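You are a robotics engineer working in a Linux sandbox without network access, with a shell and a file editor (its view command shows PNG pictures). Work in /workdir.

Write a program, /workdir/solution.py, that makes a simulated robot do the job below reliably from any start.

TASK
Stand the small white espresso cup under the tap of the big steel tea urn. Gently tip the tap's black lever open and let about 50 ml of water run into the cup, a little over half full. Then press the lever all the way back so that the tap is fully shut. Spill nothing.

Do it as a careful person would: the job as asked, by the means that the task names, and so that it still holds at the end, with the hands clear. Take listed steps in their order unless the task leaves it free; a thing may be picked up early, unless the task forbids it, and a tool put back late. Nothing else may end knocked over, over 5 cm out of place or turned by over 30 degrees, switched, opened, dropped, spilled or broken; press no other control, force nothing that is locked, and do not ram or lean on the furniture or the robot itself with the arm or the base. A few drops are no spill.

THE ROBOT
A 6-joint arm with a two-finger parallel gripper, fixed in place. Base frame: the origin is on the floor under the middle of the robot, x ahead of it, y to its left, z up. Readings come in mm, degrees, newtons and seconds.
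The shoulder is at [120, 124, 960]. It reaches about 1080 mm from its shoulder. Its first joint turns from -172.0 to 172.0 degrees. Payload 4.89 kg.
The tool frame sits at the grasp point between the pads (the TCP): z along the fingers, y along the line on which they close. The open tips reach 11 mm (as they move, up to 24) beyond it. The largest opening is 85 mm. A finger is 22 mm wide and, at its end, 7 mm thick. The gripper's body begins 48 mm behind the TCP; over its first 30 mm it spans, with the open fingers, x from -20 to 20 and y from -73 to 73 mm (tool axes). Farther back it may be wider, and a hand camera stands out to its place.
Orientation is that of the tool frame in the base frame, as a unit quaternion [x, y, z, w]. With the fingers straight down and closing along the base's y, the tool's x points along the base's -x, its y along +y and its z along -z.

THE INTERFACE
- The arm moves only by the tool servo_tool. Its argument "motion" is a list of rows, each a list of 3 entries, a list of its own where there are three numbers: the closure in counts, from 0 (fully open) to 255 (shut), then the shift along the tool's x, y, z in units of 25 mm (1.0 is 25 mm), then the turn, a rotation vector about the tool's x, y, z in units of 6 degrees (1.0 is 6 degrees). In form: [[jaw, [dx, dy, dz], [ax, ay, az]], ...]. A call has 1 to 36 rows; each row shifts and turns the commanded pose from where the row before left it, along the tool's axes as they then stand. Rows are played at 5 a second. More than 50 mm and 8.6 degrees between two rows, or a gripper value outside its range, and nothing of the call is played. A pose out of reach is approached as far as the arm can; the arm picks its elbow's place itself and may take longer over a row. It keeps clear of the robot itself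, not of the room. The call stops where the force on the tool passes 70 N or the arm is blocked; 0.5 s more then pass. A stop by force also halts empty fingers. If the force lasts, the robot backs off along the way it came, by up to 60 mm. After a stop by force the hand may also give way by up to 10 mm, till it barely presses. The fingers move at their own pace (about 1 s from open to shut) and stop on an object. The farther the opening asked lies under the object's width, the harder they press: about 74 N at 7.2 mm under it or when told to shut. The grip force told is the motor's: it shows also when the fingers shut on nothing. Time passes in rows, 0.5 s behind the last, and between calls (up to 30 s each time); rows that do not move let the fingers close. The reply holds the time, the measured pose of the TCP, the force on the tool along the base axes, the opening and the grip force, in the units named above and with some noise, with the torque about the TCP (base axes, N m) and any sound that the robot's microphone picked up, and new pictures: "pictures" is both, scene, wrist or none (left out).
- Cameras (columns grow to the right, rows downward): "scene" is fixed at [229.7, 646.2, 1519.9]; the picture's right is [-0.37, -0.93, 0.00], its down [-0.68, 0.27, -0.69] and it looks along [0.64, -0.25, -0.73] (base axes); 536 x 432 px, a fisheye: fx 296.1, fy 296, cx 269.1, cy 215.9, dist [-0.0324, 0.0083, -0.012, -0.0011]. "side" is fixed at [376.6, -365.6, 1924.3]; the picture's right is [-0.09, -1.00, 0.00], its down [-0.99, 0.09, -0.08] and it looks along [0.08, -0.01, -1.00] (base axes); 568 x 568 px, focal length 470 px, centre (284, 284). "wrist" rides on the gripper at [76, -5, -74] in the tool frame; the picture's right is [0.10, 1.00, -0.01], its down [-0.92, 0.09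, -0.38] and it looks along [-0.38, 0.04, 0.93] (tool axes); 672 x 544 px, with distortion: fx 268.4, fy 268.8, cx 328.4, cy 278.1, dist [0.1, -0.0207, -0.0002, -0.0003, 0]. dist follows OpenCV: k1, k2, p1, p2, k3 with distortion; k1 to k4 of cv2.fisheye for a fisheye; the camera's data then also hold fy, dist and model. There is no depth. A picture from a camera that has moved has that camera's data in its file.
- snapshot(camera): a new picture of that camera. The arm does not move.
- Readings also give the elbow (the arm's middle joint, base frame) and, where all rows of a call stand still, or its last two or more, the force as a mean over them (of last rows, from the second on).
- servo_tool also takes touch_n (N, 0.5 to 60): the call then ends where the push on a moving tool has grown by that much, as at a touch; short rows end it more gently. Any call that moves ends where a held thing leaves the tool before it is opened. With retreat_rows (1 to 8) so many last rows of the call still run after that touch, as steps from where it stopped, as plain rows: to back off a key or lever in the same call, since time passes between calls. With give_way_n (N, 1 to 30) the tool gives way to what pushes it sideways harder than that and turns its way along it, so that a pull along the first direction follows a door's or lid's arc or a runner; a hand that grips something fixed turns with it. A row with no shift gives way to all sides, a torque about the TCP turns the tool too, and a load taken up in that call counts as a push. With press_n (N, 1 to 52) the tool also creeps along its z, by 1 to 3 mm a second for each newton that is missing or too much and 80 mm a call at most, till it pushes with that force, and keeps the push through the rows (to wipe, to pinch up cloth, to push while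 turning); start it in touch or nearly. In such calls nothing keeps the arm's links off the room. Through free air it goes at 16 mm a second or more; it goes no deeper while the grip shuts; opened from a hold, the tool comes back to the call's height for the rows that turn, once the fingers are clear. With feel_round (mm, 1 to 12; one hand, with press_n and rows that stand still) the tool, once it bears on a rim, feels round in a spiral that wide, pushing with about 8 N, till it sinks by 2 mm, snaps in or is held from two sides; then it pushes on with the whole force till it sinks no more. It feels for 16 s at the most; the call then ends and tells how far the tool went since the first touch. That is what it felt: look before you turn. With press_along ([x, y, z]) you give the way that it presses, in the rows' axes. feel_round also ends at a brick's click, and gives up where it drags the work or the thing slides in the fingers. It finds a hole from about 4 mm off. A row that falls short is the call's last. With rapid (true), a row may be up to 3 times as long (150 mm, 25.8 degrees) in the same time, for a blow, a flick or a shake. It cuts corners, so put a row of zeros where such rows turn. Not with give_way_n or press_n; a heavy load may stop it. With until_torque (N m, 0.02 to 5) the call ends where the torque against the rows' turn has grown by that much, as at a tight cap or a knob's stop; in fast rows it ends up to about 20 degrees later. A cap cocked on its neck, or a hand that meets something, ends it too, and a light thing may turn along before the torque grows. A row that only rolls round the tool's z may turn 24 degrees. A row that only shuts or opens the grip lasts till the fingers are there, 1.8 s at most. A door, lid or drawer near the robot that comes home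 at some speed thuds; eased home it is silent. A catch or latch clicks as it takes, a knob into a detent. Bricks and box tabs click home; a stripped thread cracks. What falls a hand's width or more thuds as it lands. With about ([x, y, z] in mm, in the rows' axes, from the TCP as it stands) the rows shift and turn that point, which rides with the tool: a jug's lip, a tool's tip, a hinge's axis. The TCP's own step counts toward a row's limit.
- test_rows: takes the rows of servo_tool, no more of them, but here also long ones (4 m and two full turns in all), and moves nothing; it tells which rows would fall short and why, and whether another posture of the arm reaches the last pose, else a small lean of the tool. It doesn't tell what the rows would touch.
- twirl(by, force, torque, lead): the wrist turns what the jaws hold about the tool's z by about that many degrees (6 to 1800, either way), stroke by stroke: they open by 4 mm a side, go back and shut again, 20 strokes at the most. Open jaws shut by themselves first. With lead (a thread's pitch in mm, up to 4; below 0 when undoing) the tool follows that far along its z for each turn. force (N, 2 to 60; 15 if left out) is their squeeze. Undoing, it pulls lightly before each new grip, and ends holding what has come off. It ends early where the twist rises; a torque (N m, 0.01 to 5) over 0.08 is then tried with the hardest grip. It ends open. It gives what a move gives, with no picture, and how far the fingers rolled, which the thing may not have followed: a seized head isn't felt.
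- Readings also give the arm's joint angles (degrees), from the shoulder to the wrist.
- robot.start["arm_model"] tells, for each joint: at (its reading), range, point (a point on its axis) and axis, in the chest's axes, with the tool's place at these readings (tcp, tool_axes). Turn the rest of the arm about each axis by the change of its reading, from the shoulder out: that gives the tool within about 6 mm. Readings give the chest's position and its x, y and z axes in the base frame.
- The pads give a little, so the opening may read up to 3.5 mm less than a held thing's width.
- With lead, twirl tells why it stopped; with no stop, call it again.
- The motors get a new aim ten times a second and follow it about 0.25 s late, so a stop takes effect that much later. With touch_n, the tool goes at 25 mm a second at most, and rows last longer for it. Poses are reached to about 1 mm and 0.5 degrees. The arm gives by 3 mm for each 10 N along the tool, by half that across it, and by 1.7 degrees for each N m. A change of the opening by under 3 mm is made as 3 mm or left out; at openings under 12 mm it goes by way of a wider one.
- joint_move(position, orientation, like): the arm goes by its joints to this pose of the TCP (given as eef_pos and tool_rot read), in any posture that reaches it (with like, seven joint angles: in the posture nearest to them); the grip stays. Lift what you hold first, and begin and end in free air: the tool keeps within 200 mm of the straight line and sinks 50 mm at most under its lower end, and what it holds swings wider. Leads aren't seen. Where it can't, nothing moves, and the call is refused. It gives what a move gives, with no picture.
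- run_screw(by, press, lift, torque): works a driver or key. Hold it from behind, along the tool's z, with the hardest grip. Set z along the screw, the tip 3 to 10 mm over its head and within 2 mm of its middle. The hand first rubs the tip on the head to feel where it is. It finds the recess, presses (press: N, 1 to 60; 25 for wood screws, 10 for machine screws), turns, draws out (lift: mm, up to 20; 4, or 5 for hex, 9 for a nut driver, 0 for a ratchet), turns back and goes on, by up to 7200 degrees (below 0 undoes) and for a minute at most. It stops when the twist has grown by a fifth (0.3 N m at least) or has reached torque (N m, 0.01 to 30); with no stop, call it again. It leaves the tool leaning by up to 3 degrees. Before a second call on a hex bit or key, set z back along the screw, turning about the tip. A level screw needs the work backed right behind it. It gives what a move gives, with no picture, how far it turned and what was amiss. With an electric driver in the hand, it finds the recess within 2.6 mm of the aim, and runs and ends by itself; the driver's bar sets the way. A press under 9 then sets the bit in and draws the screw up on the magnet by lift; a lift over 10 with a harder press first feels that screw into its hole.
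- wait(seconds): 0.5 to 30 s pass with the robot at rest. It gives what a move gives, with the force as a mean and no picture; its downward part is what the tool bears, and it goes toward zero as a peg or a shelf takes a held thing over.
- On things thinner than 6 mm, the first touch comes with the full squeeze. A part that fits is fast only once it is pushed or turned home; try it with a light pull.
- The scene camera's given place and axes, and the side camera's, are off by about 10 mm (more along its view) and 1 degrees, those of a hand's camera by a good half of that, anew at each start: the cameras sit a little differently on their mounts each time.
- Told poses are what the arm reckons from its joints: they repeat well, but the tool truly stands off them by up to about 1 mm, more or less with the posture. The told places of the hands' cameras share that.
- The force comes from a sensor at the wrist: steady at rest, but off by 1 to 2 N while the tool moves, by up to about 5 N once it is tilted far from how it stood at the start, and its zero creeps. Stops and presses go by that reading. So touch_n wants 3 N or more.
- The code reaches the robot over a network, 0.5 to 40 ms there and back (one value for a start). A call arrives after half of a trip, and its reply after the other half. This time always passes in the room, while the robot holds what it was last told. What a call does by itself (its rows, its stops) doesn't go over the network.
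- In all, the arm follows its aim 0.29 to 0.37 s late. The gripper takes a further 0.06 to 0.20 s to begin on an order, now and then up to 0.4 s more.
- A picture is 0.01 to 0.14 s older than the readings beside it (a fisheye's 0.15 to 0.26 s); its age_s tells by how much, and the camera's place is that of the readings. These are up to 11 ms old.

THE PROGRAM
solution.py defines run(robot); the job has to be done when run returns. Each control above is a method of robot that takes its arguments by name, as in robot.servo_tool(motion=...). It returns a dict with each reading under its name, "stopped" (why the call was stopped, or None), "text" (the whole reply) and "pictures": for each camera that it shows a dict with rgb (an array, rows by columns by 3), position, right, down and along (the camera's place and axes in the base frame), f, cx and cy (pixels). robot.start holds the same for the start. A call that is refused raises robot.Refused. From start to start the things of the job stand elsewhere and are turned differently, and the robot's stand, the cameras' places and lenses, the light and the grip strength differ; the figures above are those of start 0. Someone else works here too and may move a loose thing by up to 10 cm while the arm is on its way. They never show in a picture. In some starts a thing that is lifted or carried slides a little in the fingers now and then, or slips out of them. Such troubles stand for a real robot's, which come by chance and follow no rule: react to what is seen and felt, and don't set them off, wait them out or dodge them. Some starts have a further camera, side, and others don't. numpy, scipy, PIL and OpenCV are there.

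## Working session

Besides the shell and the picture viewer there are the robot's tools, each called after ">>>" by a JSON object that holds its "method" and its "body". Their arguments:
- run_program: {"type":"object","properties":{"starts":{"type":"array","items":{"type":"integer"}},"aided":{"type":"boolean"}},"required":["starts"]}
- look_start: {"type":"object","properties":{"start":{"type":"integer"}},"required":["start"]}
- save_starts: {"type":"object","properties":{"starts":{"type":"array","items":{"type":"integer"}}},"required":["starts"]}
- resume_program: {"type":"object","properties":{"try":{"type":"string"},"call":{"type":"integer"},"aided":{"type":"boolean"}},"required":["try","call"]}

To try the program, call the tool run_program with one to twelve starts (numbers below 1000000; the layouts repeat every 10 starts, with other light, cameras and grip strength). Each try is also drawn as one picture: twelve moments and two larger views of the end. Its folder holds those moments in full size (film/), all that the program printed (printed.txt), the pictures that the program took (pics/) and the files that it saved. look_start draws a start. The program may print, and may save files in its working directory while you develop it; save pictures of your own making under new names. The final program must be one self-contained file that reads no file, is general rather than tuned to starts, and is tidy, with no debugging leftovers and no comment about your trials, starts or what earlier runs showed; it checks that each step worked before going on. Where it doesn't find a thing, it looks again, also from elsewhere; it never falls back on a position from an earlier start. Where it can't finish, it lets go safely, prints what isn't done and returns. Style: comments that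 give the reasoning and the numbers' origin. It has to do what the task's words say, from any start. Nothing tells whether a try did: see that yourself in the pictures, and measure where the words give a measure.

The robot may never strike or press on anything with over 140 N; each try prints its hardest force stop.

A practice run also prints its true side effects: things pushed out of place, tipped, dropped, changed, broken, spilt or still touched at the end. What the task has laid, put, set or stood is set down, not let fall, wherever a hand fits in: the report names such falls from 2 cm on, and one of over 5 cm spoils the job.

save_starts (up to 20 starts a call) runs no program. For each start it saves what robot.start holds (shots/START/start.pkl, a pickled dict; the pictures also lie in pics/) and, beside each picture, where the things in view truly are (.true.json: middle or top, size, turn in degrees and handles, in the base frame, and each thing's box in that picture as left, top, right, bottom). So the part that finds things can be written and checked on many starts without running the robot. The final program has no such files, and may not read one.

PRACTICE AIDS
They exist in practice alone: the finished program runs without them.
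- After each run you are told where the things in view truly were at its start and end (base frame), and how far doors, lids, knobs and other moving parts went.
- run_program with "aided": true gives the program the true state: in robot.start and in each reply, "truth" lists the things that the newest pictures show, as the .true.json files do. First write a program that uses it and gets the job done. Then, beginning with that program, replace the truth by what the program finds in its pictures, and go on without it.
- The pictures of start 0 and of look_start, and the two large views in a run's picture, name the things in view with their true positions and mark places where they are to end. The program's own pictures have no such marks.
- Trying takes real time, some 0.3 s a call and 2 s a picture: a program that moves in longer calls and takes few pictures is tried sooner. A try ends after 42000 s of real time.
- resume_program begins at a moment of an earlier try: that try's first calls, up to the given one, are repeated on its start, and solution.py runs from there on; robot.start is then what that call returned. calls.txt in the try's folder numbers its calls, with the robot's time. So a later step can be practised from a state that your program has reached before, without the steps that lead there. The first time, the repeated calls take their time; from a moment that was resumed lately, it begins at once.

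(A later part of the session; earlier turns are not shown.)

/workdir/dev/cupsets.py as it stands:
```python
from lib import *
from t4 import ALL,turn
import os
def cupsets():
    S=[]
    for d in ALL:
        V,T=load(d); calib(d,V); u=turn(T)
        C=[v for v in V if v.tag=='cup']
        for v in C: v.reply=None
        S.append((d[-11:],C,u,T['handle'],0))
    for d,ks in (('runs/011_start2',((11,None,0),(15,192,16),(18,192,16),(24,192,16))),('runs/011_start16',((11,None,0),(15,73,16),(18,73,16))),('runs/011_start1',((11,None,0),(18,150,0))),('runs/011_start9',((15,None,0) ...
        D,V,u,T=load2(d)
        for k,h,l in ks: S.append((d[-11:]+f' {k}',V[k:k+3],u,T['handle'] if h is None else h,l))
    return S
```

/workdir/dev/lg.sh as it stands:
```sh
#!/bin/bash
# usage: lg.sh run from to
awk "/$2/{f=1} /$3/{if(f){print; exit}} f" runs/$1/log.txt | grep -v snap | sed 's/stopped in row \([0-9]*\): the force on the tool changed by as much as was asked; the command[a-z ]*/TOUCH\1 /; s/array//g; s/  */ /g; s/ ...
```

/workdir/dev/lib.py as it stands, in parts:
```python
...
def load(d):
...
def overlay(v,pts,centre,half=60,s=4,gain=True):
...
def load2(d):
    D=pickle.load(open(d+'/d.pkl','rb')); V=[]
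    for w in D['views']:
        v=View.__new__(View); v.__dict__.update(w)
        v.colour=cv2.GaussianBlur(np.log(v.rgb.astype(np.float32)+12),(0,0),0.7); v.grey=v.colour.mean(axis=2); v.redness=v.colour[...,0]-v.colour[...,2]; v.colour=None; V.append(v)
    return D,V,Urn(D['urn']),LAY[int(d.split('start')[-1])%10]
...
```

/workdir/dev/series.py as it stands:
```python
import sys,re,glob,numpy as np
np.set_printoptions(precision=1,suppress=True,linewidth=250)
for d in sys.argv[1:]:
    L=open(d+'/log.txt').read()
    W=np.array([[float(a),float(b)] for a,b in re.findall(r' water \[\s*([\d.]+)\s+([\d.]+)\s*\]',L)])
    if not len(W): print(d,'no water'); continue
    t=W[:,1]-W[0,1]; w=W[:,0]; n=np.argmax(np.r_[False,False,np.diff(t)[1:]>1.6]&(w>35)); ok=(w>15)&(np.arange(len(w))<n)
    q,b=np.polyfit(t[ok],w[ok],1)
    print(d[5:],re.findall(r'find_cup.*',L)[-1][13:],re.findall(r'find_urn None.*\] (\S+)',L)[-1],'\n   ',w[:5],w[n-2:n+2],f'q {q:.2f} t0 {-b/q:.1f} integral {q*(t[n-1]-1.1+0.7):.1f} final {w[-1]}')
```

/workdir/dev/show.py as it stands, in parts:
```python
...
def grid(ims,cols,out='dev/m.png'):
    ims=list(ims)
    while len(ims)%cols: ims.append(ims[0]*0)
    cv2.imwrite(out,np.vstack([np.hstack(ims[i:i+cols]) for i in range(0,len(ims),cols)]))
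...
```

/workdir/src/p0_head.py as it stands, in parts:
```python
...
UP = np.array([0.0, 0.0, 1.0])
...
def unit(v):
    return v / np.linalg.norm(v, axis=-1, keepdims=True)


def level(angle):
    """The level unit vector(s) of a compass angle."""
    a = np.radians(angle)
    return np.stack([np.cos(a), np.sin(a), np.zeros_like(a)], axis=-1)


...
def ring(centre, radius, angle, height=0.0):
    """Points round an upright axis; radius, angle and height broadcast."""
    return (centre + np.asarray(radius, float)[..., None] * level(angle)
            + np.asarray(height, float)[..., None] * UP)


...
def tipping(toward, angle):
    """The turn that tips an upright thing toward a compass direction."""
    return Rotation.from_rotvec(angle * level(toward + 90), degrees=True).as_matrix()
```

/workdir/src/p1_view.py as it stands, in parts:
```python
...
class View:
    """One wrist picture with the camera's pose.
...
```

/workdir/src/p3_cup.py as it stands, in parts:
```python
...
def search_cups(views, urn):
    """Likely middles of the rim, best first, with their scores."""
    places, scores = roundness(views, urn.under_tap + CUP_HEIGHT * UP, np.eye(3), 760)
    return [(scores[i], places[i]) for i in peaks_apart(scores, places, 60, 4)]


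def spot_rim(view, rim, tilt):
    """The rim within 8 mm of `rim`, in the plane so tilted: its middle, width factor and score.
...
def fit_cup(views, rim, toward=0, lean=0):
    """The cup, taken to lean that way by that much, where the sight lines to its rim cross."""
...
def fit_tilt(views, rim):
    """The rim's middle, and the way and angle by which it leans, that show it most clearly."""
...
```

```bash
cd /workdir && python dev/series.py runs/028_*; grep "^==" runs/028_start35/log.txt | cut -c1-330
```

```text
028_start30 [ 490.1 -663.2  938.2] w 0.99 h 72.0 lean 0 s 3.21 off 3.2 884.3 
    [ 0.  12.7 15.6 16.5 17.9] [45.2 48.3 49.7 50.2] q 2.34 t0 -1.0 integral 43.5 final 50.2
028_start31 [ 367.2 -723.5  960.7] w 1.02 h 122.0 lean 0 s 2.37 off 4.5 904.9 
    [ 0.  16.2 17.9 20.7 22.9] [45.5 47.3 49.6 46.8] q 2.78 t0 -2.0 integral 41.1 final 47.8
028_start33 [ 555.7 -602.5  973.4] w 1.04 h 82.0 lean 0 s 3.44 off 2.1 916.8 
    [ 0.  19.1 22.  25.4 28.2] [43.6 47.3 49.2 45.9] q 3.04 t0 -2.3 integral 38.5 final 52.2
028_start34 [ 514.5 -629.2  953.9] w 1.01 h 86.0 lean 0 s 2.68 off 3.4 897.9 
    [ 0.  16.  18.4 20.1 21.5] [45.3 47.6 48.9 45.3] q 1.94 t0 -4.2 integral 38.2 final 49.9
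runs/028_start35 no water
028_start36 [715.9  67.3 947.4] w 1.01 h 98.0 lean 0 s 2.96 off 3.4 892.6 
    [ 0.  16.5 18.9 20.6 23.5] [46.3 48.6 47.2 46.8] q 2.45 t0 -2.9 integral 40.3 final 46.8
028_start38 [ 516.6 -656.4  937.7] w 1.00 h 82.0 lean 0 s 2.72 off 6.3 883.8 
    [ 0.  12.7 17.2 21.  22.4] [45.7 48.8 51.2 50.7] q 2.60 t0 -1.7 integral 42.9 final 51.6
028_start48 [ 515.5 -657.6  938. ] w 0.99 h 84.0 lean 0 s 3.20 off 6.2 884.2 
    [ 0.  14.7 16.7 19.  21.4] [46.  48.2 51.5 51.5] q 2.68 t0 -1.4 integral 43.6 final 51.9
== 76.7 v11 inspect_urn True 
== 76.7 v11 find_urn None [ 524.5 -755.7 1072.5] 920.8 1.026 1.025
== 97.7 v14 find_cup [3] [ 436.2 -464.5  977. ] w 1.03 h -42.0 lean 0 s 2.21 off 304.4
== 112.3 v14 begin_plan plan m 6.6 c 7.4 handle 40.0 appr [ 435.5 -459.5 1054.   -82.    80.     0. ] way [array([ 435.5, -459.5,  991. ,  -82. ,   46. ,    0. ]), array([ 537.5, -699.6,  991. , -101.5,   46. ,    0. ]), array([ 527.5, -748.6,  991. , -101.5,   46. ,    0. ])] 
== 112.3 v15 cup_has_stayed True 
== 115.7 v16 cup_has_stayed True 
== 117.7 v17 cup_has_stayed True 
== 123.1 v17 grip_cup True 
== 145.7 v17 let_go None 
== 411.8 v42 stand_clear None 
== 482.5 v11 inspect_urn True 
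== 482.5 v11 find_urn None [ 523.  -756.7 1067.4] 914.7 1.034 1.031
== 657.0 v22 stand_clear None 
== 728.1 v11 inspect_urn True 
== 728.1 v11 find_urn None [ 522.7 -756.  1069. ] 916.5 1.029 1.030
== 920.9 v25 stand_clear None 
```

View /workdir/runs/028_start35/film.png

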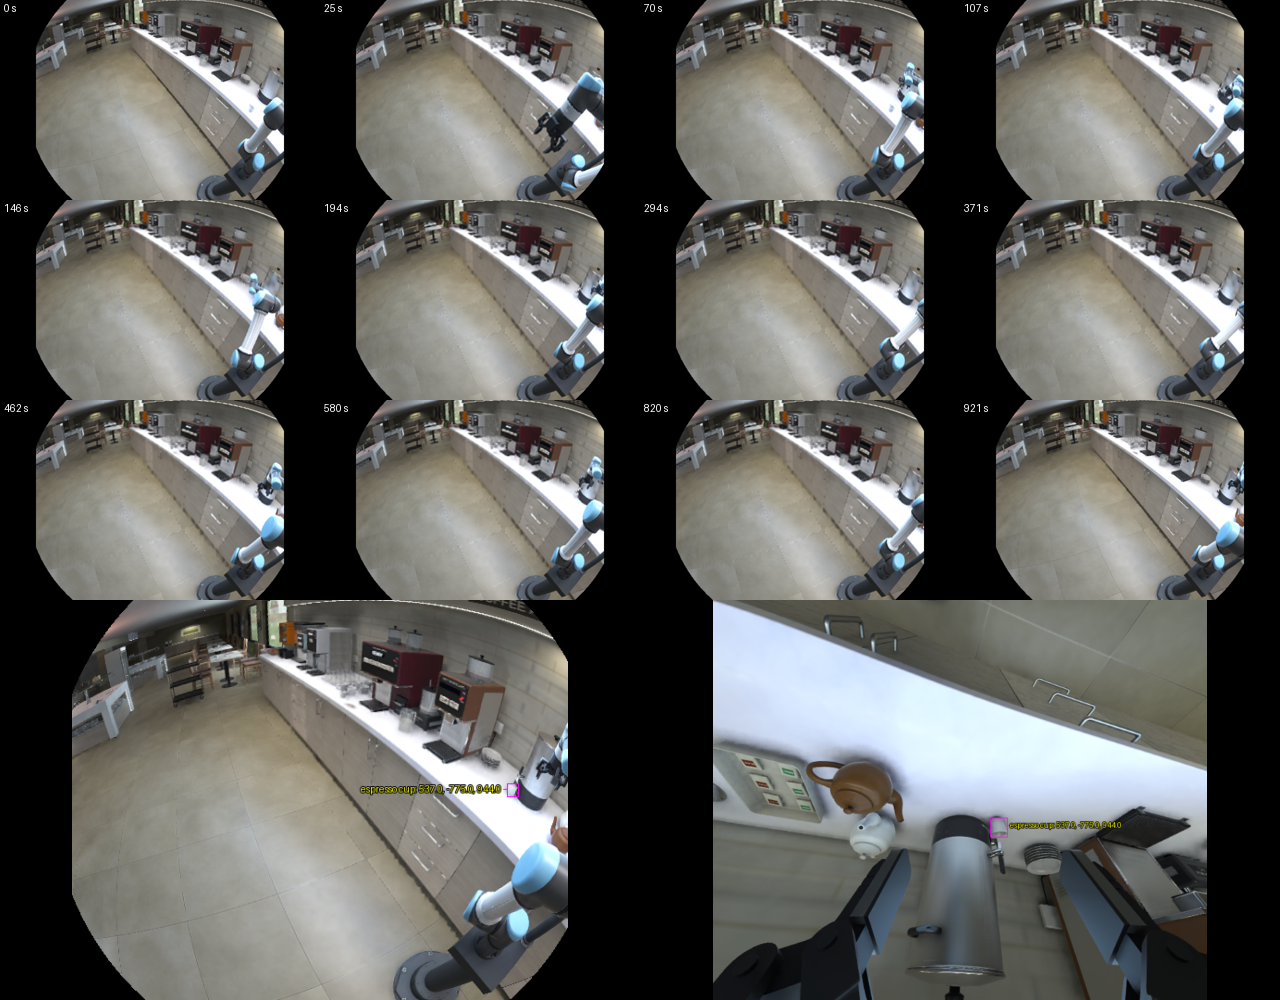

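```bash
cd /workdir && dev/lg.sh 028_start35 "grip_cup" "stand_clear" 230 | head -120; ls runs/028_start35/pics | head -100 | tr '\n' ' '
```

```text
== 123.1 v17 grip_cup True 
69 137.1 35 [527.6, -748.6, 989.9] [2.5, -3.5, -2.4] 62.8 33.5 [([534, -768, 958], -58, 6, [924, 992]), 0]
70 140.2 19 TOUCH13 [528.4, -748.4, 977.7] [1.8, -4, -0.1] 62.8 33.0 [([535, -768, 946], -58, 6, [912, 980]), 0]
71 142.0 4 [528.4, -748.4, 977.7] [2, -3.6, -0.5] 85.2 0.1 
72 145.7 15 [538, -701.1, 1028] [2.3, -3.8, -1.7] 85.2 0.1 [([537, -775, 944], -58, 16, [902, 986]), 0]
== 145.7 v17 let_go None 
74 151.4 25 [579.8, -661.6, 1128.4] [1.4, -1.8, -1.3] 85.2 0.0 [([537, -775, 944], -58, 16, [902, 986]), 0]
77 155.3 16 [509.4, -653.2, 1129] [1.9, -1.6, -1.3] 85.2 0.1 [([537, -775, 944], -58, 16, [902, 986]), 0]
80 159.2 16 [447.5, -687.4, 1128.1] [1.4, -0.8, -1.6] 85.2 0.1 [([537, -775, 944], -58, 16, [902, 986]), 0]
83 175.6 35 [610, -651.2, 1126.6] [0.6, -2.4, -0.5] 85.2 0.0 [([537, -775, 944], -58, 16, [902, 986]), 0]
86 180.9 23 [508.2, -625.9, 1126] [1.7, -0.8, -0.8] 85.2 0.1 [([537, -775, 944], -58, 16, [902, 986]), 0]
89 186.0 22 [425.4, -689.7, 1126.8] [1.2, -0.1, -0.7] 85.2 0.1 [([537, -775, 944], -58, 16, [902, 986]), 0]
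91 test would fall short: row 16, 17 (row 16: the arm would meet the robot's body; short by 22.0 mm and 2.0 degrees; no clear posture reaches the last pose from here; it does with the tool turned by [2, 15.
92 test would fall short: row 18, 19, 20 (row 18: the arm would meet the robot's body; short by 7.0 mm and 1.0 degrees; no clear posture reaches the last pose from here; it does with the tool turned by [2, 
93 test would fall short: row 20, 21, 22 (row 20: the arm would meet the robot's body; short by 29.0 mm and 4.0 degrees; no clear posture reaches the last pose from here; it does with the tool turned by [2,
94 test would fall short: row 17, 18, 19 (row 17: the arm would meet the robot's body; short by 30.0 mm and 4.0 degrees; no clear posture reaches the last pose from here; it does with the tool turned by [2,
96 194.3 36 [299.5, -578.1, 1184.9] [1.3, -0.5, -0.8] 85.2 0.1 [([537, -775, 944], -58, 16, [902, 986]), 0]
97 202.1 36 [174.6, -465.2, 1242] [1.9, -1.4, -0.6] 85.2 0.0 [([537, -775, 944], -58, 16, [902, 986])]
98 204.0 6 [156.8, -449.8, 1250.2] [1.7, -1.1, -0.9] 85.2 0.0 [([537, -775, 944], -58, 16, [902, 986])]
101 211.5 34 [306, -389.3, 1250.2] [1.2, -0.6, -0.3] 85.2 0.2 [([537, -775, 944], -58, 16, [902, 986])]
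104 218.8 33 [423.8, -280.7, 1251.7] [0.2, -0.6, -0.5] 85.2 0.1 [([537, -775, 944], -58, 16, [902, 986])]
107 227.0 36 [294.8, -396.9, 1209.3] [2.1, -0.5, -0.6] 85.2 0.0 [([537, -775, 944], -58, 16, [902, 986]), 0]
108 234.9 36 [165.2, -513.3, 1165.9] [1.2, -1.7, -0.6] 85.2 0.2 [([537, -775, 944], -58, 16, [902, 986]), 0]
109 242.8 36 [38.5, -626.5, 1124.7] [0.6, -2.1, 0] 85.2 0.1 [([537, -775, 944], -58, 16, [902, 986])]
112 246.3 14 [-9.1, -589.8, 1125.7] [1.9, -2.6, -0.4] 85.2 0.1 [([537, -775, 944], -58, 16, [902, 986])]
114 test would fall short: row 2, 3 (row 2: the arm would meet the robot's body; short by 19.0 mm and 9.0 degrees; no clear posture reaches the last pose from here; it does with the tool turned by [-5, 13,
115 test would fall short: row 5, 6, 7, 8, 9 (row 5: the arm would meet the robot's body; short by 19.0 mm and 9.0 degrees; no clear posture reaches the last pose from here; it does with the tool turned by [-5
116 test would fall short: row 5, 6, 7, 8, 9, 10, 11, 12, 13, 14 (row 5: the arm would meet the robot's body; short by 6.0 mm and 1.0 degrees; no clear posture reaches the last pose from here; it does with the
117 test would fall short: row 3, 4, 5, 6, 7, 8, 9, 10, 11, 12 (row 3: the arm would meet the robot's body; short by 21.0 mm and 2.0 degrees; no clear posture reaches the last pose from here; it does with the 
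119 259.5 32 [-59.6, -732.3, 1125.7] [0.8, -1.5, 0] 85.2 0.0 [([537, -775, 944], -58, 16, [902, 986])]
121 test would fall short: row 1, 2, 3 (row 1: the arm would meet the robot's body; short by 5.0 mm and 2.0 degrees; no clear posture reaches the last pose from here; it does with the tool turned by [7, 28.0
122 test would fall short: row 4, 5, 6, 7, 8, 9 (row 4: the arm would meet the robot's body; short by 5.0 mm and 2.0 degrees; no clear posture reaches the last pose from here; it does with the tool turned by [
123 test would fall short: row 5, 6, 7, 8, 9, 10, 11, 12, 13, 14 (row 5: the arm would meet the robot's body; short by 22.0 mm and 2.0 degrees; no clear posture reaches the last pose from here; it does with th
124 test would fall short: row 2, 3, 4, 5, 6, 7, 8, 9, 10, 11, 12 (row 2: the arm would meet the robot's body; short by 14.0 mm and 1.0 degrees; no clear posture reaches the last pose from here; it does with t
125 test would fall short: row 2, 3, 4, 5, 6 (row 2: the arm would meet the robot's body; short by 19.0 mm and 11.0 degrees; no clear posture reaches the last pose from here; it does with the tool turned by [1
126 test would fall short: row 5, 6, 7, 8, 9, 10, 11, 12 (row 5: the arm would meet the robot's body; short by 19.0 mm and 10.0 degrees; no clear posture reaches the last pose from here; it does with the tool 
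127 test would fall short: row 4, 5, 6, 7, 8, 9, 10, 11, 12, 13, 14, 15, 16, 17, 18 (row 4: the arm would meet the robot's body; short by 3.0 mm and 1.0 degrees; no clear posture reaches the last pose from her
128 test would fall short: row 1, 2, 3, 4, 5, 6, 7, 8, 9, 10, 11, 12 (row 1: the arm would meet the robot's body; short by 4.0 mm and 1.0 degrees; no clear posture reaches the last pose from here; it does with
130 267.5 36 [120.6, -723, 1126.4] [0.9, -2.3, -0.2] 85.2 0.0 [([537, -775, 944], -58, 16, [902, 986]), 0]
131 271.5 17 [200, -718.8, 1126.4] [0.6, -1.3, -0.3] 85.2 0.1 [([537, -775, 944], -58, 16, [902, 986]), 0]
134 274.8 13 [145.5, -697.2, 1126.2] [2.5, -2.2, -0.8] 85.2 0.1 [([537, -775, 944], -58, 16, [902, 986]), 0]
137 278.1 13 [96.7, -728.8, 1126.2] [1.6, 0, -0.5] 85.2 0.0 [([537, -775, 944], -58, 16, [902, 986]), 0]
140 293.8 29 [-39.5, -743.3, 1125.8] [1.2, -2, -0.1] 85.2 0.1 [([537, -775, 944], -58, 16, [902, 986])]
142 test would fall short: row 2, 3 (row 2: the arm would meet the robot's body; short by 12.0 mm and 5.0 degrees; no clear posture reaches the last pose from here; it does with the tool turned by [3, 14, 
143 test would fall short: row 5, 6, 7, 8, 9 (row 5: the arm would meet the robot's body; short by 12.0 mm and 5.0 degrees; no clear posture reaches the last pose from here; it does with the tool turned by [3.
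144 test would fall short: row 13, 14, 17 (row 13: the arm would meet the robot's body; short by 22.0 mm and 2.0 degrees; no clear posture reaches the last pose from here; it does with the tool turned by [3,
145 test would fall short: row 11, 12, 15 (row 11: the arm would meet the robot's body; short by 22.0 mm and 2.0 degrees; no clear posture reaches the last pose from here; it does with the tool turned by [3,
146 test would fall short: row 2, 3, 4, 5, 6 (row 2: the arm would meet the robot's body; short by 5.0 mm and 3.0 degrees; no clear posture reaches the last pose from here; it does with the tool turned by [15.
147 test would fall short: row 5, 6, 7, 8, 9, 10, 11, 12 (row 5: the arm would meet the robot's body; short by 5.0 mm and 3.0 degrees; no clear posture reaches the last pose from here; it does with the tool tu
148 test would fall short: row 9, 10, 11, 12, 13, 14, 15 (row 9: the arm would meet the robot's body; short by 22.0 mm and 4.0 degrees; no clear posture reaches the last pose from here; it does with the tool t
149 test would fall short: row 6, 7, 8, 9, 10, 11, 12 (row 6: the arm would meet the robot's body; short by 24.0 mm and 4.0 degrees; no clear posture reaches the last pose from here; it does with the tool turn
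150 test would fall short: row 2, 3, 4, 5, 6, 7, 8, 9 (row 2: the arm would meet the robot's body; short by 5.0 mm and 0.0 degrees; no clear posture reaches the last pose from here; it does with the tool turne
151 test would fall short: row 5, 6, 7, 8, 9, 10, 11 (row 5: the arm would meet the robot's body; short by 9.0 mm and 1.0 degrees; no clear posture reaches the last pose from here; it does with the tool turned
152 test would fall short: row 11, 12, 13, 14, 15 (row 11: the arm would meet the robot's body; short by 9.0 mm and 0.0 degrees; no clear posture reaches the last pose from here; it does with the tool turned b
153 test would fall short: row 8, 9, 10, 11, 12 (row 8: the arm would meet the robot's body; short by 10.0 mm and 0.0 degrees; no clear posture reaches the last pose from here; it does with the tool turned by 
155 301.8 36 [48.9, -618.2, 1215.1] [0.5, -1.9, -0.8] 85.2 0.0 [([537, -775, 944], -58, 16, [902, 986])]
156 305.5 15 [83.1, -569.6, 1250.6] [1.1, -1.1, -1.1] 85.2 0.1 [([537, -775, 944], -58, 16, [902, 986])]
159 313.4 36 [256, -531.9, 1249.9] [1.1, -1.2, -0.6] 85.2 0.0 [([537, -775, 944], -58, 16, [902, 986]), 0]
160 315.1 5 [275.7, -527.2, 1250.1] [0.4, -0.5, -0.6] 85.2 0.1 [([537, -775, 944], -58, 16, [902, 986]), 0]
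163 322.9 36 [426.4, -432.6, 1250.6] [1.1, -0.7, -0.7] 85.2 0.1 [([537, -775, 944], -58, 16, [902, 986]), 0]
164 324.6 5 [442.8, -422.1, 1250.6] [1, -0.7, -0.9] 85.2 0.1 [([537, -775, 944], -58, 16, [902, 986]), 0]
167 333.1 36 [286.6, -500.3, 1211.6] [1, -1, -0.7] 85.2 0.1 [([537, -775, 944], -58, 16, [902, 986]), 0]
168 340.9 36 [129.9, -578.6, 1171.5] [0.9, -1.5, -0.8] 85.2 0.1 [([537, -775, 944], -58, 16, [902, 986]), 0]
169 348.8 36 [-26.9, -656.9, 1132.2] [0.4, -2.3, -0.4] 85.2 0.1 [([537, -775, 944], -58, 16, [902, 986])]
170 351.0 8 [-57.3, -671.5, 1124] [0.7, -1.6, -0.3] 85.2 0.1 [([537, -775, 944], -58, 16, [902, 986])]
172 test would fall short: row 1, 2, 3 (row 1: the arm would meet the robot's body; short by 9.0 mm and 4.0 degrees; no clear posture reaches the last pose from here; it does with the tool turned by [4, 14.0
173 test would fall short: row 6, 7, 8, 9 (row 6: the arm would meet the robot's body; short by 21.0 mm and 10.0 degrees; no clear posture reaches the last pose from here; it does with the tool turned by [4,
174 test would fall short: row 8, 9, 10, 11, 12, 13, 14 (row 8: the arm would meet the robot's body; short by 6.0 mm and 0.0 degrees; no clear posture reaches the last pose from here; it does with the tool tur
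175 test would fall short: row 5, 6, 7, 8, 9, 10, 11 (row 5: the arm would meet the robot's body; short by 6.0 mm and 0.0 degrees; no clear posture reaches the last pose from here; it does with the tool turned
176 test would fall short: row 1, 2, 3, 4, 5, 6 (row 1: the arm would meet the robot's body; short by 13.0 mm and 7.0 degrees; no clear posture reaches the last pose from here)
177 test would fall short: row 4, 5, 6, 7, 8, 9, 10, 11, 12 (row 4: the arm would meet the robot's body; short by 11.0 mm and 6.0 degrees; no clear posture reaches the last pose from here)
178 test would fall short: row 7, 8, 9, 10, 11, 12, 13, 14, 15 (row 7: the arm would meet the robot's body; short by 21.0 mm and 4.0 degrees; no clear posture reaches the last pose from here)
179 test would fall short: row 4, 5, 6, 7, 8, 9, 10, 11, 12 (row 4: the arm would meet the robot's body; short by 23.0 mm and 4.0 degrees; no clear posture reaches the last pose from here)
181 354.8 15 [-58.9, -740.3, 1127] [0.4, -1.3, -0.8] 85.2 0.1 [([537, -775, 944], -58, 16, [902, 986])]
183 test would fall short: row 2, 3 (row 2: the arm would meet the robot's body; short by 22.0 mm and 9.0 degrees; no clear posture reaches the last pose from here; it does with the tool turned by [7, 28, 
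184 test would fall short: row 5, 6, 7, 8, 9 (row 5: the arm would meet the robot's body; short by 21.0 mm and 9.0 degrees; no clear posture reaches the last pose from here; it does with the tool turned by [7.
185 test would fall short: row 5, 6, 7, 8, 10, 11, 12, 13, 14, 17 (row 5: the arm would meet the robot's body; short by 14.0 mm and 1.0 degrees; no clear posture reaches the last pose from here; it does with t
186 test would fall short: row 2, 3, 4, 5, 7, 8, 9, 10, 11, 12, 13, 14 (row 2: the arm would meet the robot's body; short by 15.0 mm and 1.0 degrees; no clear posture reaches the last pose from here; it does w
187 test would fall short: row 2, 3, 4, 5, 6 (row 2: the arm would meet the robot's body; short by 16.0 mm and 8.0 degrees; no clear posture reaches the last pose from here; it does with the tool turned by [16
188 test would fall short: row 5, 6, 7, 8, 9, 10, 11, 12 (row 5: the arm would meet the robot's body; short by 15.0 mm and 7.0 degrees; no clear posture reaches the last pose from here; it does with the tool t
189 test would fall short: row 5, 6, 7, 8, 9, 10, 11, 12, 13, 14, 15, 16, 17, 18 (row 5: the arm would meet the robot's body; short by 25.0 mm and 4.0 degrees; no clear posture reaches the last pose from here;
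190 test would fall short: row 2, 3, 4, 5, 6, 7, 8, 9, 10, 11, 12 (row 2: the arm would meet the robot's body; short by 26.0 mm and 4.0 degrees; no clear posture reaches the last pose from here; it does with t
192 362.8 36 [108.3, -794.6, 1126.3] [0.5, -1.8, -0.3] 85.2 0.1 [([537, -775, 944], -58, 16, [902, 986]), 0]
193 364.7 6 [131.1, -802.6, 1125.7] [0.9, -1.6, -0.4] 85.2 0.1 [([537, -775, 944], -58, 16, [902, 986]), 0]
196 368.0 13 [79.3, -774.5, 1126.4] [2, -1.6, 0] 85.2 0.0 [([537, -775, 944], -58, 16, [902, 986]), 0]
199 371.3 13 [28.3, -802.4, 1126.1] [2.3, -1.1, -1.3] 85.2 0.1 [([537, -775, 944], -58, 16, [902, 986])]
202 385.7 24 [-46.9, -757.4, 1125.8] [0.7, -2.1, -1.4] 85.2 0.2 [([537, -775, 944], -58, 16, [902, 986])]
204 test would fall short: row 2, 3 (row 2: the arm would meet the robot's body; short by 8.0 mm and 4.0 degrees; no clear posture reaches the last pose from here; it does with the tool turned by [3, 14, -
205 test would fall short: row 5, 6, 7, 8, 9 (row 5: the arm would meet the robot's body; short by 7.0 mm and 3.0 degrees; no clear posture reaches the last pose from here; it does with the tool turned by [3.0
206 test would fall short: row 12, 13, 14, 17 (row 12: the arm would meet the robot's body; short by 11.0 mm and 1.0 degrees; no clear posture reaches the last pose from here; it does with the tool turned by [
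207 test would fall short: row 9, 10, 11, 13, 14 (row 9: the arm would meet the robot's body; short by 10.0 mm and 1.0 degrees; no clear posture reaches the last pose from here; it does with the tool turned by
208 test would fall short: row 3, 4, 5, 6 (row 3: the arm would meet the robot's body; short by 18.0 mm and 10.0 degrees; no clear posture reaches the last pose from here; it does with the tool turned by [15.0
209 test would fall short: row 6, 7, 8, 9, 10, 11, 12 (row 6: the arm would meet the robot's body; short by 17.0 mm and 10.0 degrees; no clear posture reaches the last pose from here; it does with the tool tur
210 test would fall short: row 5, 6, 7, 8, 9, 10, 11, 12, 13, 14, 15 (row 5: the arm would meet the robot's body; short by 3.0 mm and 1.0 degrees; no clear posture reaches the last pose from here; it does with
211 test would fall short: row 2, 3, 4, 5, 6, 7, 8, 9, 10, 11, 12 (row 2: the arm would meet the robot's body; short by 4.0 mm and 1.0 degrees; no clear posture reaches the last pose from here; it does with th
find_cup RAISED Unfinished("the espresso cup wasn't found")
stand_cup RAISED Unfinished("the espresso cup wasn't found")
213 393.7 36 [64.7, -630.9, 1183.8] [1, -2.5, -1.5] 85.2 0.1 [([537, -775, 944], -58, 16, [902, 986])]
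214 401.5 36 [176.2, -503.7, 1240.3] [1, -1.8, -1.3] 85.2 0.1 [([537, -775, 944], -58, 16, [902, 986])]
215 409.4 36 [288, -376.2, 1297.1] [1.2, -1.5, -0.9] 85.2 0.0 [([537, -775, 944], -58, 16, [902, 986])]
216 411.8 9 [313.6, -348.1, 1309.6] [1.7, -2.4, -1] 85.2 0.0 [([537, -775, 944], -58, 16, [902, 986])]
== 411.8 v42 stand_clear None 
000_scene.json 000_scene.png 000_side.json 000_side.png 000_wrist.json 000_wrist.png 001_wrist.json 001_wrist.png 006_wrist.json 006_wrist.png 009_wrist.json 009_wrist.png 012_wrist.json 012_wrist.png 016_wrist.json 016_wrist.png 019_wrist.json 019_wrist.png 022_wrist.json 022_wrist.png 026_wrist.json 026_wrist.png 029_wrist.json 029_wrist.png 050_wrist.json 050_wrist.png 055_wrist.json 055_wrist.png 059_wrist.json 059_wrist.png 064_wrist.json 064_wrist.png 068_wrist.json 068_wrist.png 071_wrist.json 071_wrist.png 075_wrist.json 075_wrist.png 076_wrist.json 076_wrist.png 077_wrist.json 077_wrist.png 079_wrist.json 079_wrist.png 080_wrist.json 080_wrist.png 081_wrist.json 081_wrist.png 082_wrist.json 082_wrist.png 083_wrist.json 083_wrist.png 085_wrist.json 085_wrist.png 087_wrist.json 087_wrist.png 089_wrist.json 089_wrist.png 092_wrist.json 092_wrist.png 093_wrist.json 093_wrist.png 095_wrist.json 095_wrist.png 097_wrist.json 097_wrist.png 099_wrist.json 099_wrist.png 100_wrist.json 100_wrist.png 103_wrist.json 103_wrist.png 104_wrist.json 104_wrist.png 106_wrist.json 106_wrist.png 108_wrist.json 108_wrist.png 110_wrist.json 110_wrist.png 111_wrist.json 111_wrist.png 117_wrist.json 117_wrist.png 119_wrist.json 119_wrist.png 120_wrist.json 120_wrist.png 121_wrist.json 121_wrist.png 123_wrist.json 123_wrist.png 125_wrist.json 125_wrist.png 127_wrist.json 127_wrist.png 128_wrist.json 128_wrist.png 130_wrist.json 130_wrist.png 
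```

```bash
cd /workdir; cat > dev/t32.py <<'E'
from lib import *
import json,os
d='runs/028_start35'
D,V,u,T=load2(d)
fs=sorted(glob.glob(d+'/pics/*_wrist.json'))
print(open(fs[20]).read()[:600])
for f in fs[:50]: print(os.path.basename(f)[:3],json.load(open(f))['position'],end='; ')
E
timeout 100 python dev/t32.py; cat dev/show.py
```

```text
{"position": [421.7, -373.1, 1031.9], "right": [0.994, 0.1036, -0.0364], "down": [0.1067, -0.8348, 0.5402], "along": [0.0256, -0.5408, -0.8408], "f": 235.1, "cx": 341.6, "cy": 260.6, "fy": 235.1, "dist": [0.0748, -0.0177, -0.0012, -0.0003, 0], "model": "radial", "age_s": 0.091}
000 [46.4, -460.4, 1302.3]; 001 [46.4, -460.4, 1302.3]; 006 [282.3, -256.3, 1352.3]; 009 [336.3, -193.2, 1353.2]; 012 [370.6, -120.8, 1352.1]; 016 [390.9, -42.2, 1353.6]; 019 [390.9, 37.8, 1351.7]; 022 [374.8, 116.7, 1352.9]; 026 [337.7, 191.3, 1352.2]; 029 [285.9, 254.6, 1352.1]; 050 [392.2, -375.0, 1278.3]; 055 [465.5, -564.7, 1180.8]; 059 [572.0, -558.9, 1148.4]; 064 [449.0, -330.7, 1171.3]; 068 [352.4, -358.0, 1171.9]; 071 [302.3, -449.3, 1172.0]; 075 [420.7, -373.4, 1112.5]; 076 [420.7, -373.4, 1112.5]; 077 [422.1, -373.3, 1056.5]; 079 [422.1, -373.3, 1056.5]; 080 [421.7, -373.1, 1031.9]; 081 [421.7, -373.1, 1031.9]; 082 [418.0, -355.4, 973.4]; 083 [418.0, -355.3, 973.8]; 085 [546.3, -645.2, 989.7]; 087 [547.0, -644.7, 977.5]; 089 [556.7, -597.3, 1027.6]; 092 [588.5, -567.1, 1174.1]; 093 [588.5, -567.1, 1174.1]; 095 [488.1, -560.9, 1174.5]; 097 [488.1, -560.8, 1174.5]; 099 [398.7, -606.1, 1174.0]; 100 [398.7, -606.1, 1174.0]; 103 [630.8, -558.7, 1172.3]; 104 [630.8, -558.7, 1172.3]; 106 [485.3, -533.9, 1171.9]; 108 [485.3, -533.9, 1171.9]; 110 [362.9, -618.5, 1172.8]; 111 [362.9, -618.5, 1172.8]; 117 [255.3, -497.5, 1236.0]; 119 [150.6, -380.6, 1299.9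]; 120 [135.5, -364.2, 1307.7]; 121 [135.5, -364.2, 1307.7]; 123 [258.0, -316.8, 1309.6]; 125 [258.0, -316.8, 1309.6]; 127 [353.3, -228.5, 1309.8]; 128 [353.2, -228.5, 1309.8]; 130 [256.9, -314.9, 1263.5]; 132 [172.3, -421.2, 1216.1]; 133 [89.4, -546.7, 1170.9]; import pickle,sys,cv2,numpy as np
def grid(ims,cols,out='dev/m.png'):
    ims=list(ims)
    while len(ims)%cols: ims.append(ims[0]*0)
    cv2.imwrite(out,np.vstack([np.hstack(ims[i:i+cols]) for i in range(0,len(ims),cols)]))
if __name__=='__main__':
    ims=[]; idx=list(map(int,sys.argv[1].split(','))); sc=float(sys.argv[2]); cols=int(sys.argv[3])
    for d in sys.argv[4:]:
        L=pickle.load(open(d+'/log.pkl','rb'))
        for k in idx:
            tag,r=L[k]
            im=cv2.resize(r['pictures']['wrist']['rgb'][::-1,::-1,::-1],None,fx=sc,fy=sc,interpolation=cv2.INTER_AREA)
            cv2.putText(im,f"{d[-8:]} {k} {tag}",(3,15),0,0.5,(0,0,255)); ims.append(im)
    grid(ims,cols)
```

```bash
cd /workdir && cat >> dev/lib.py <<'E'

def pics(d,idx):
    import json
    D,V,u,T=load2(d); out=[]
    for k in idx:
        p=json.load(open(f'{d}/pics/{k:03d}_wrist.json')); p['rgb']=cv2.imread(f'{d}/pics/{k:03d}_wrist.png')[:,:,::-1].copy()
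        out.append(View(p,V[0].fix,V[0].hand))
    return out,u
E
cat > dev/t32.py <<'E'
from lib import *
d='runs/028_start35'
V,u=pics(d,[93,97,100,104,108,111])
print(u.figures,V[0].fix)
ims=[]
for views in (V[:3],V[3:]):
    S=search_cups(views,u); print([(round(s,2),p) for s,p in S])
    rim=u.under_tap+54*UP+20*level(-58)
    r,t,l=fit_tilt(views,rim); c=fit_cup(views,r,t,l); print(c); print(fit_cup(views,rim))
    for v in views: ims.append(overlay(v,c.rim+ring(0,30.7*c.wide,np.arange(0,360,20))@tipping(t,l).T,rim,45,4)); print(unit(v.place-c.rim)@tipping(t,l)[:,2],spot_rim(v,c.rim,tipping(t,l))[1:])
grid(ims,3)
E
timeout 200 python dev/t32.py
```

```text
[ 416.46 -876.15  916.54    1.03    1.03   48.5   155.93] [-2.81  0.19  5.16  0.29 -0.24  0.37]
[(np.float64(0.43), array([ 525.24, -726.03,  970.54])), (np.float64(0.29), array([ 157.74, -843.53,  970.54])), (np.float64(0.23), array([ 205.24, -948.53,  970.54])), (np.float64(0.23), array([ 625.24, -946.03,  970.54]))]
namespace(rim=array([ 530.39, -763.58,  978.58]), wide=np.float64(1.0166666666666668), handle=np.float64(304.3666534423828), toward=np.float64(302.3666534423828), lean=np.float64(15.565719604492188), score=np.float64(1.796941916921891), fits=np.True_)
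namespace(rim=array([ 534.39, -770.07,  979.22]), wide=np.float64(1.05), handle=np.float64(-98.0), toward=0, lean=0, score=np.float64(0.8535082781274704), fits=np.False_)
0.535459615495628 (np.float64(1.0300000000000002), np.float64(1.916508300072425))
0.4772761720535907 (np.float64(1.04), np.float64(1.6304927594631122))
0.4694943785180321 (np.float64(0.9900000000000001), np.float64(1.6095412758876528))
[(np.float64(0.34), array([ 522.74, -726.03,  970.54])), (np.float64(0.29), array([ 212.74, -941.03,  970.54])), (np.float64(0.23), array([ 230.24, -728.53,  970.54])), (np.float64(0.22), array([ 385.24, -763.53,  970.54]))]
namespace(rim=array([ 530.47, -765.06,  977.48]), wide=np.float64(1.0166666666666668), handle=np.float64(307.3496398925781), toward=np.float64(305.3496398925781), lean=np.float64(15.36224365234375), score=np.float64(1.7135083389050978), fits=np.True_)
namespace(rim=array([ 535.09, -766.72,  979.31]), wide=np.float64(0.9533333333333333), handle=np.float64(156.0), toward=0, lean=0, score=np.float64(0.7700739631984445), fits=np.False_)
0.5244463648523773 (np.float64(1.0300000000000002), np.float64(1.8573483003444213))
0.424553371030338 (np.float64(1.02), np.float64(1.51156136478621))
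0.44021172097486594 (np.float64(1.0), np.float64(1.4182093150383925))
```

View /workdir/dev/m.png

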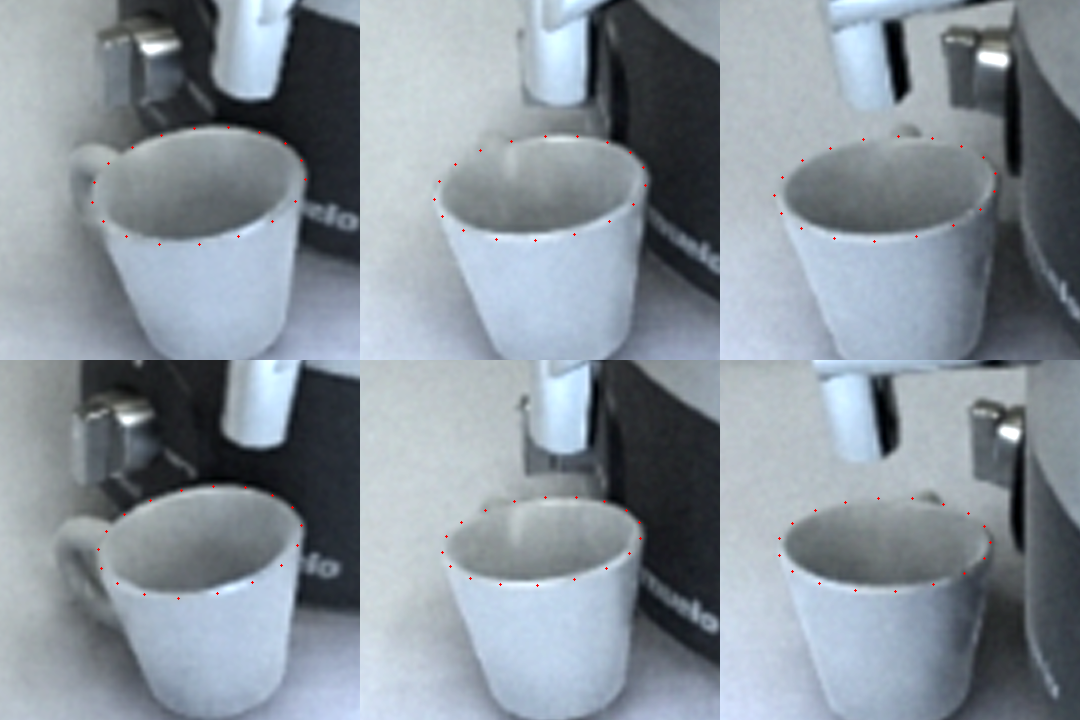

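```bash
cd /workdir && cat dev/t12.py dev/data.py; cat dev/t4.py | head -20; ls dev
```

```text
from cupsets import *
np.set_printoptions(legacy='1.25')
for name,W,u,h,l in cupsets():
    p=search_cups(W,u)[0]; t0=time.time()
    a=fit_cup(W,p[1]); r,tw,ln=fit_tilt(W,p[1]); b=fit_cup(W,r,tw,ln)
    c=b if ln>8 and b.score>a.score else a
    print(name,round(p[0],2),l,'->',f'up {a.score:.2f} lean {b.score:.2f} {ln:.1f} dir {wrap(tw-h):.0f}',(c.fits,round(c.lean),round(wrap(c.handle-h)),round(c.rim[2]-u.counter,1),round(c.wide,3)),round(time.time()-t0,1))
import pickle,glob,math,re,os
import numpy as np
def H(d): return np.array([math.cos(math.radians(d)),math.sin(math.radians(d)),0])
def runs(pat='runs/008_start*'):
    return sorted(glob.glob(pat),key=lambda d:int(d.split('start')[-1]))
def layouts():
    if os.path.exists('dev/layouts.pkl'): return pickle.load(open('dev/layouts.pkl','rb'))
    out={}
    for d in runs():
        k=int(d.split('start')[-1])%10; T=out.setdefault(k,{'all':{}})
        for tag,r in pickle.load(open(d+'/log.pkl','rb')):
            for t in r['truth']:
                T['all'][(t['name'],tuple(np.round(np.array(t['centre'])/8)))]=t
                if t['name']=='espresso cup':
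                    c=np.array(t['centre'])-(t['size'][0]-t['size'][1])/2*H(t['yaw']); c[2]=t['foot_top_z'][1]
                    T.update(cup=c,handle=t['yaw'],z0=t['foot_top_z'][0],cupr=t['size'][1]/2)
                if t['name']=='tea urn tap lever':
                    n=np.cross(t['axis'],[0,0,1]); T.update(pivot=np.array(t['pivot']),out=math.degrees(math.atan2(n[1],n[0])))
        T['s']=(T['pivot'][2]-T['z0'])/148; T['urn']=T['pivot']-156*T['s']*H(T['out'])
    pickle.dump(out,open('dev/layouts.pkl','wb')); return out
if __name__=='__main__':
    np.set_printoptions(precision=1,suppress=True)
    for k,T in sorted(layouts().items()): print(k,{a:(round(b,3) if isinstance(b,float) else b) for a,b in T.items() if a!='all'})
from lib import *
ALL=runs()+[f'runs/007_start{k}' for k in (0,4,6,11)]
def turn(T): return Urn([*T['urn'][:2],T['z0'],T['s'],T['s'],T['out'],156])
if __name__=='__main__':
  for d in ALL:
    V,T=load(d); calib(d,V); t0=time.time()
    u=turn(T)
    for tags in (('survey','urn','tap'),('urn',),('cup',)):
        c=search_cups([v for v in V if v.tag in tags],u)
        print(d[-12:],tags[0],[(round(s,2),(p-T['cup'])[:2].round()) for s,p in c[:3]],round(time.time()-t0,1))
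base.py
c.png
c1.png
c2.png
c3.png
cache
crop.py
cupsets.py
data.py
e1.py
e2.py
e3.py
e4.py
e5.py
e6.py
e7.py
e8.py
e9.py
layouts.pkl
lg.sh
lib.py
logm.py
m.png
m2.png
m_scene.png
m_side.png
m_wrist.png
mc.py
mc0.txt
mc1.txt
mkpour.py
mkpour2.py
mont.py
pp.py
q.py
series.py
show.py
spy.py
sub.py
summ.py
summ2.py
surveys.py
t1.py
t10.py
t11.py
t12.py
t13.py
t14.py
t15.py
t16.py
t17.py
t18.py
t19.py
t2.py
t20.py
t21.py
t22.py
t23.py
t24.py
t25.py
t26.py
t27.py
t28.py
t29.py
t3.py
t30.py
t31.py
t32.py
t4.py
t5.py
t6.py
t7.py
t8.py
t9.py
tail.py
```

```bash
cd /workdir && cat dev/cupsets.py; nproc
```

```text
from lib import *
from t4 import ALL,turn
import os
def cupsets():
    S=[]
    for d in ALL:
        V,T=load(d); calib(d,V); u=turn(T)
        C=[v for v in V if v.tag=='cup']
        for v in C: v.reply=None
        S.append((d[-11:],C,u,T['handle'],0))
    for d,ks in (('runs/011_start2',((11,None,0),(15,192,16),(18,192,16),(24,192,16))),('runs/011_start16',((11,None,0),(15,73,16),(18,73,16))),('runs/011_start1',((11,None,0),(18,150,0))),('runs/011_start9',((15,None,0),(19,122,0))),('runs/017_start21',((11,222,0),(17,120,16),(21,114,0))),('runs/017_start23',((11,39,0),(16,39,16),(22,55,16),(26,60,0)))):
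        D,V,u,T=load2(d)
        for k,h,l in ks: S.append((d[-11:]+f' {k}',V[k:k+3],u,T['handle'] if h is None else h,l))
    return S
2
```

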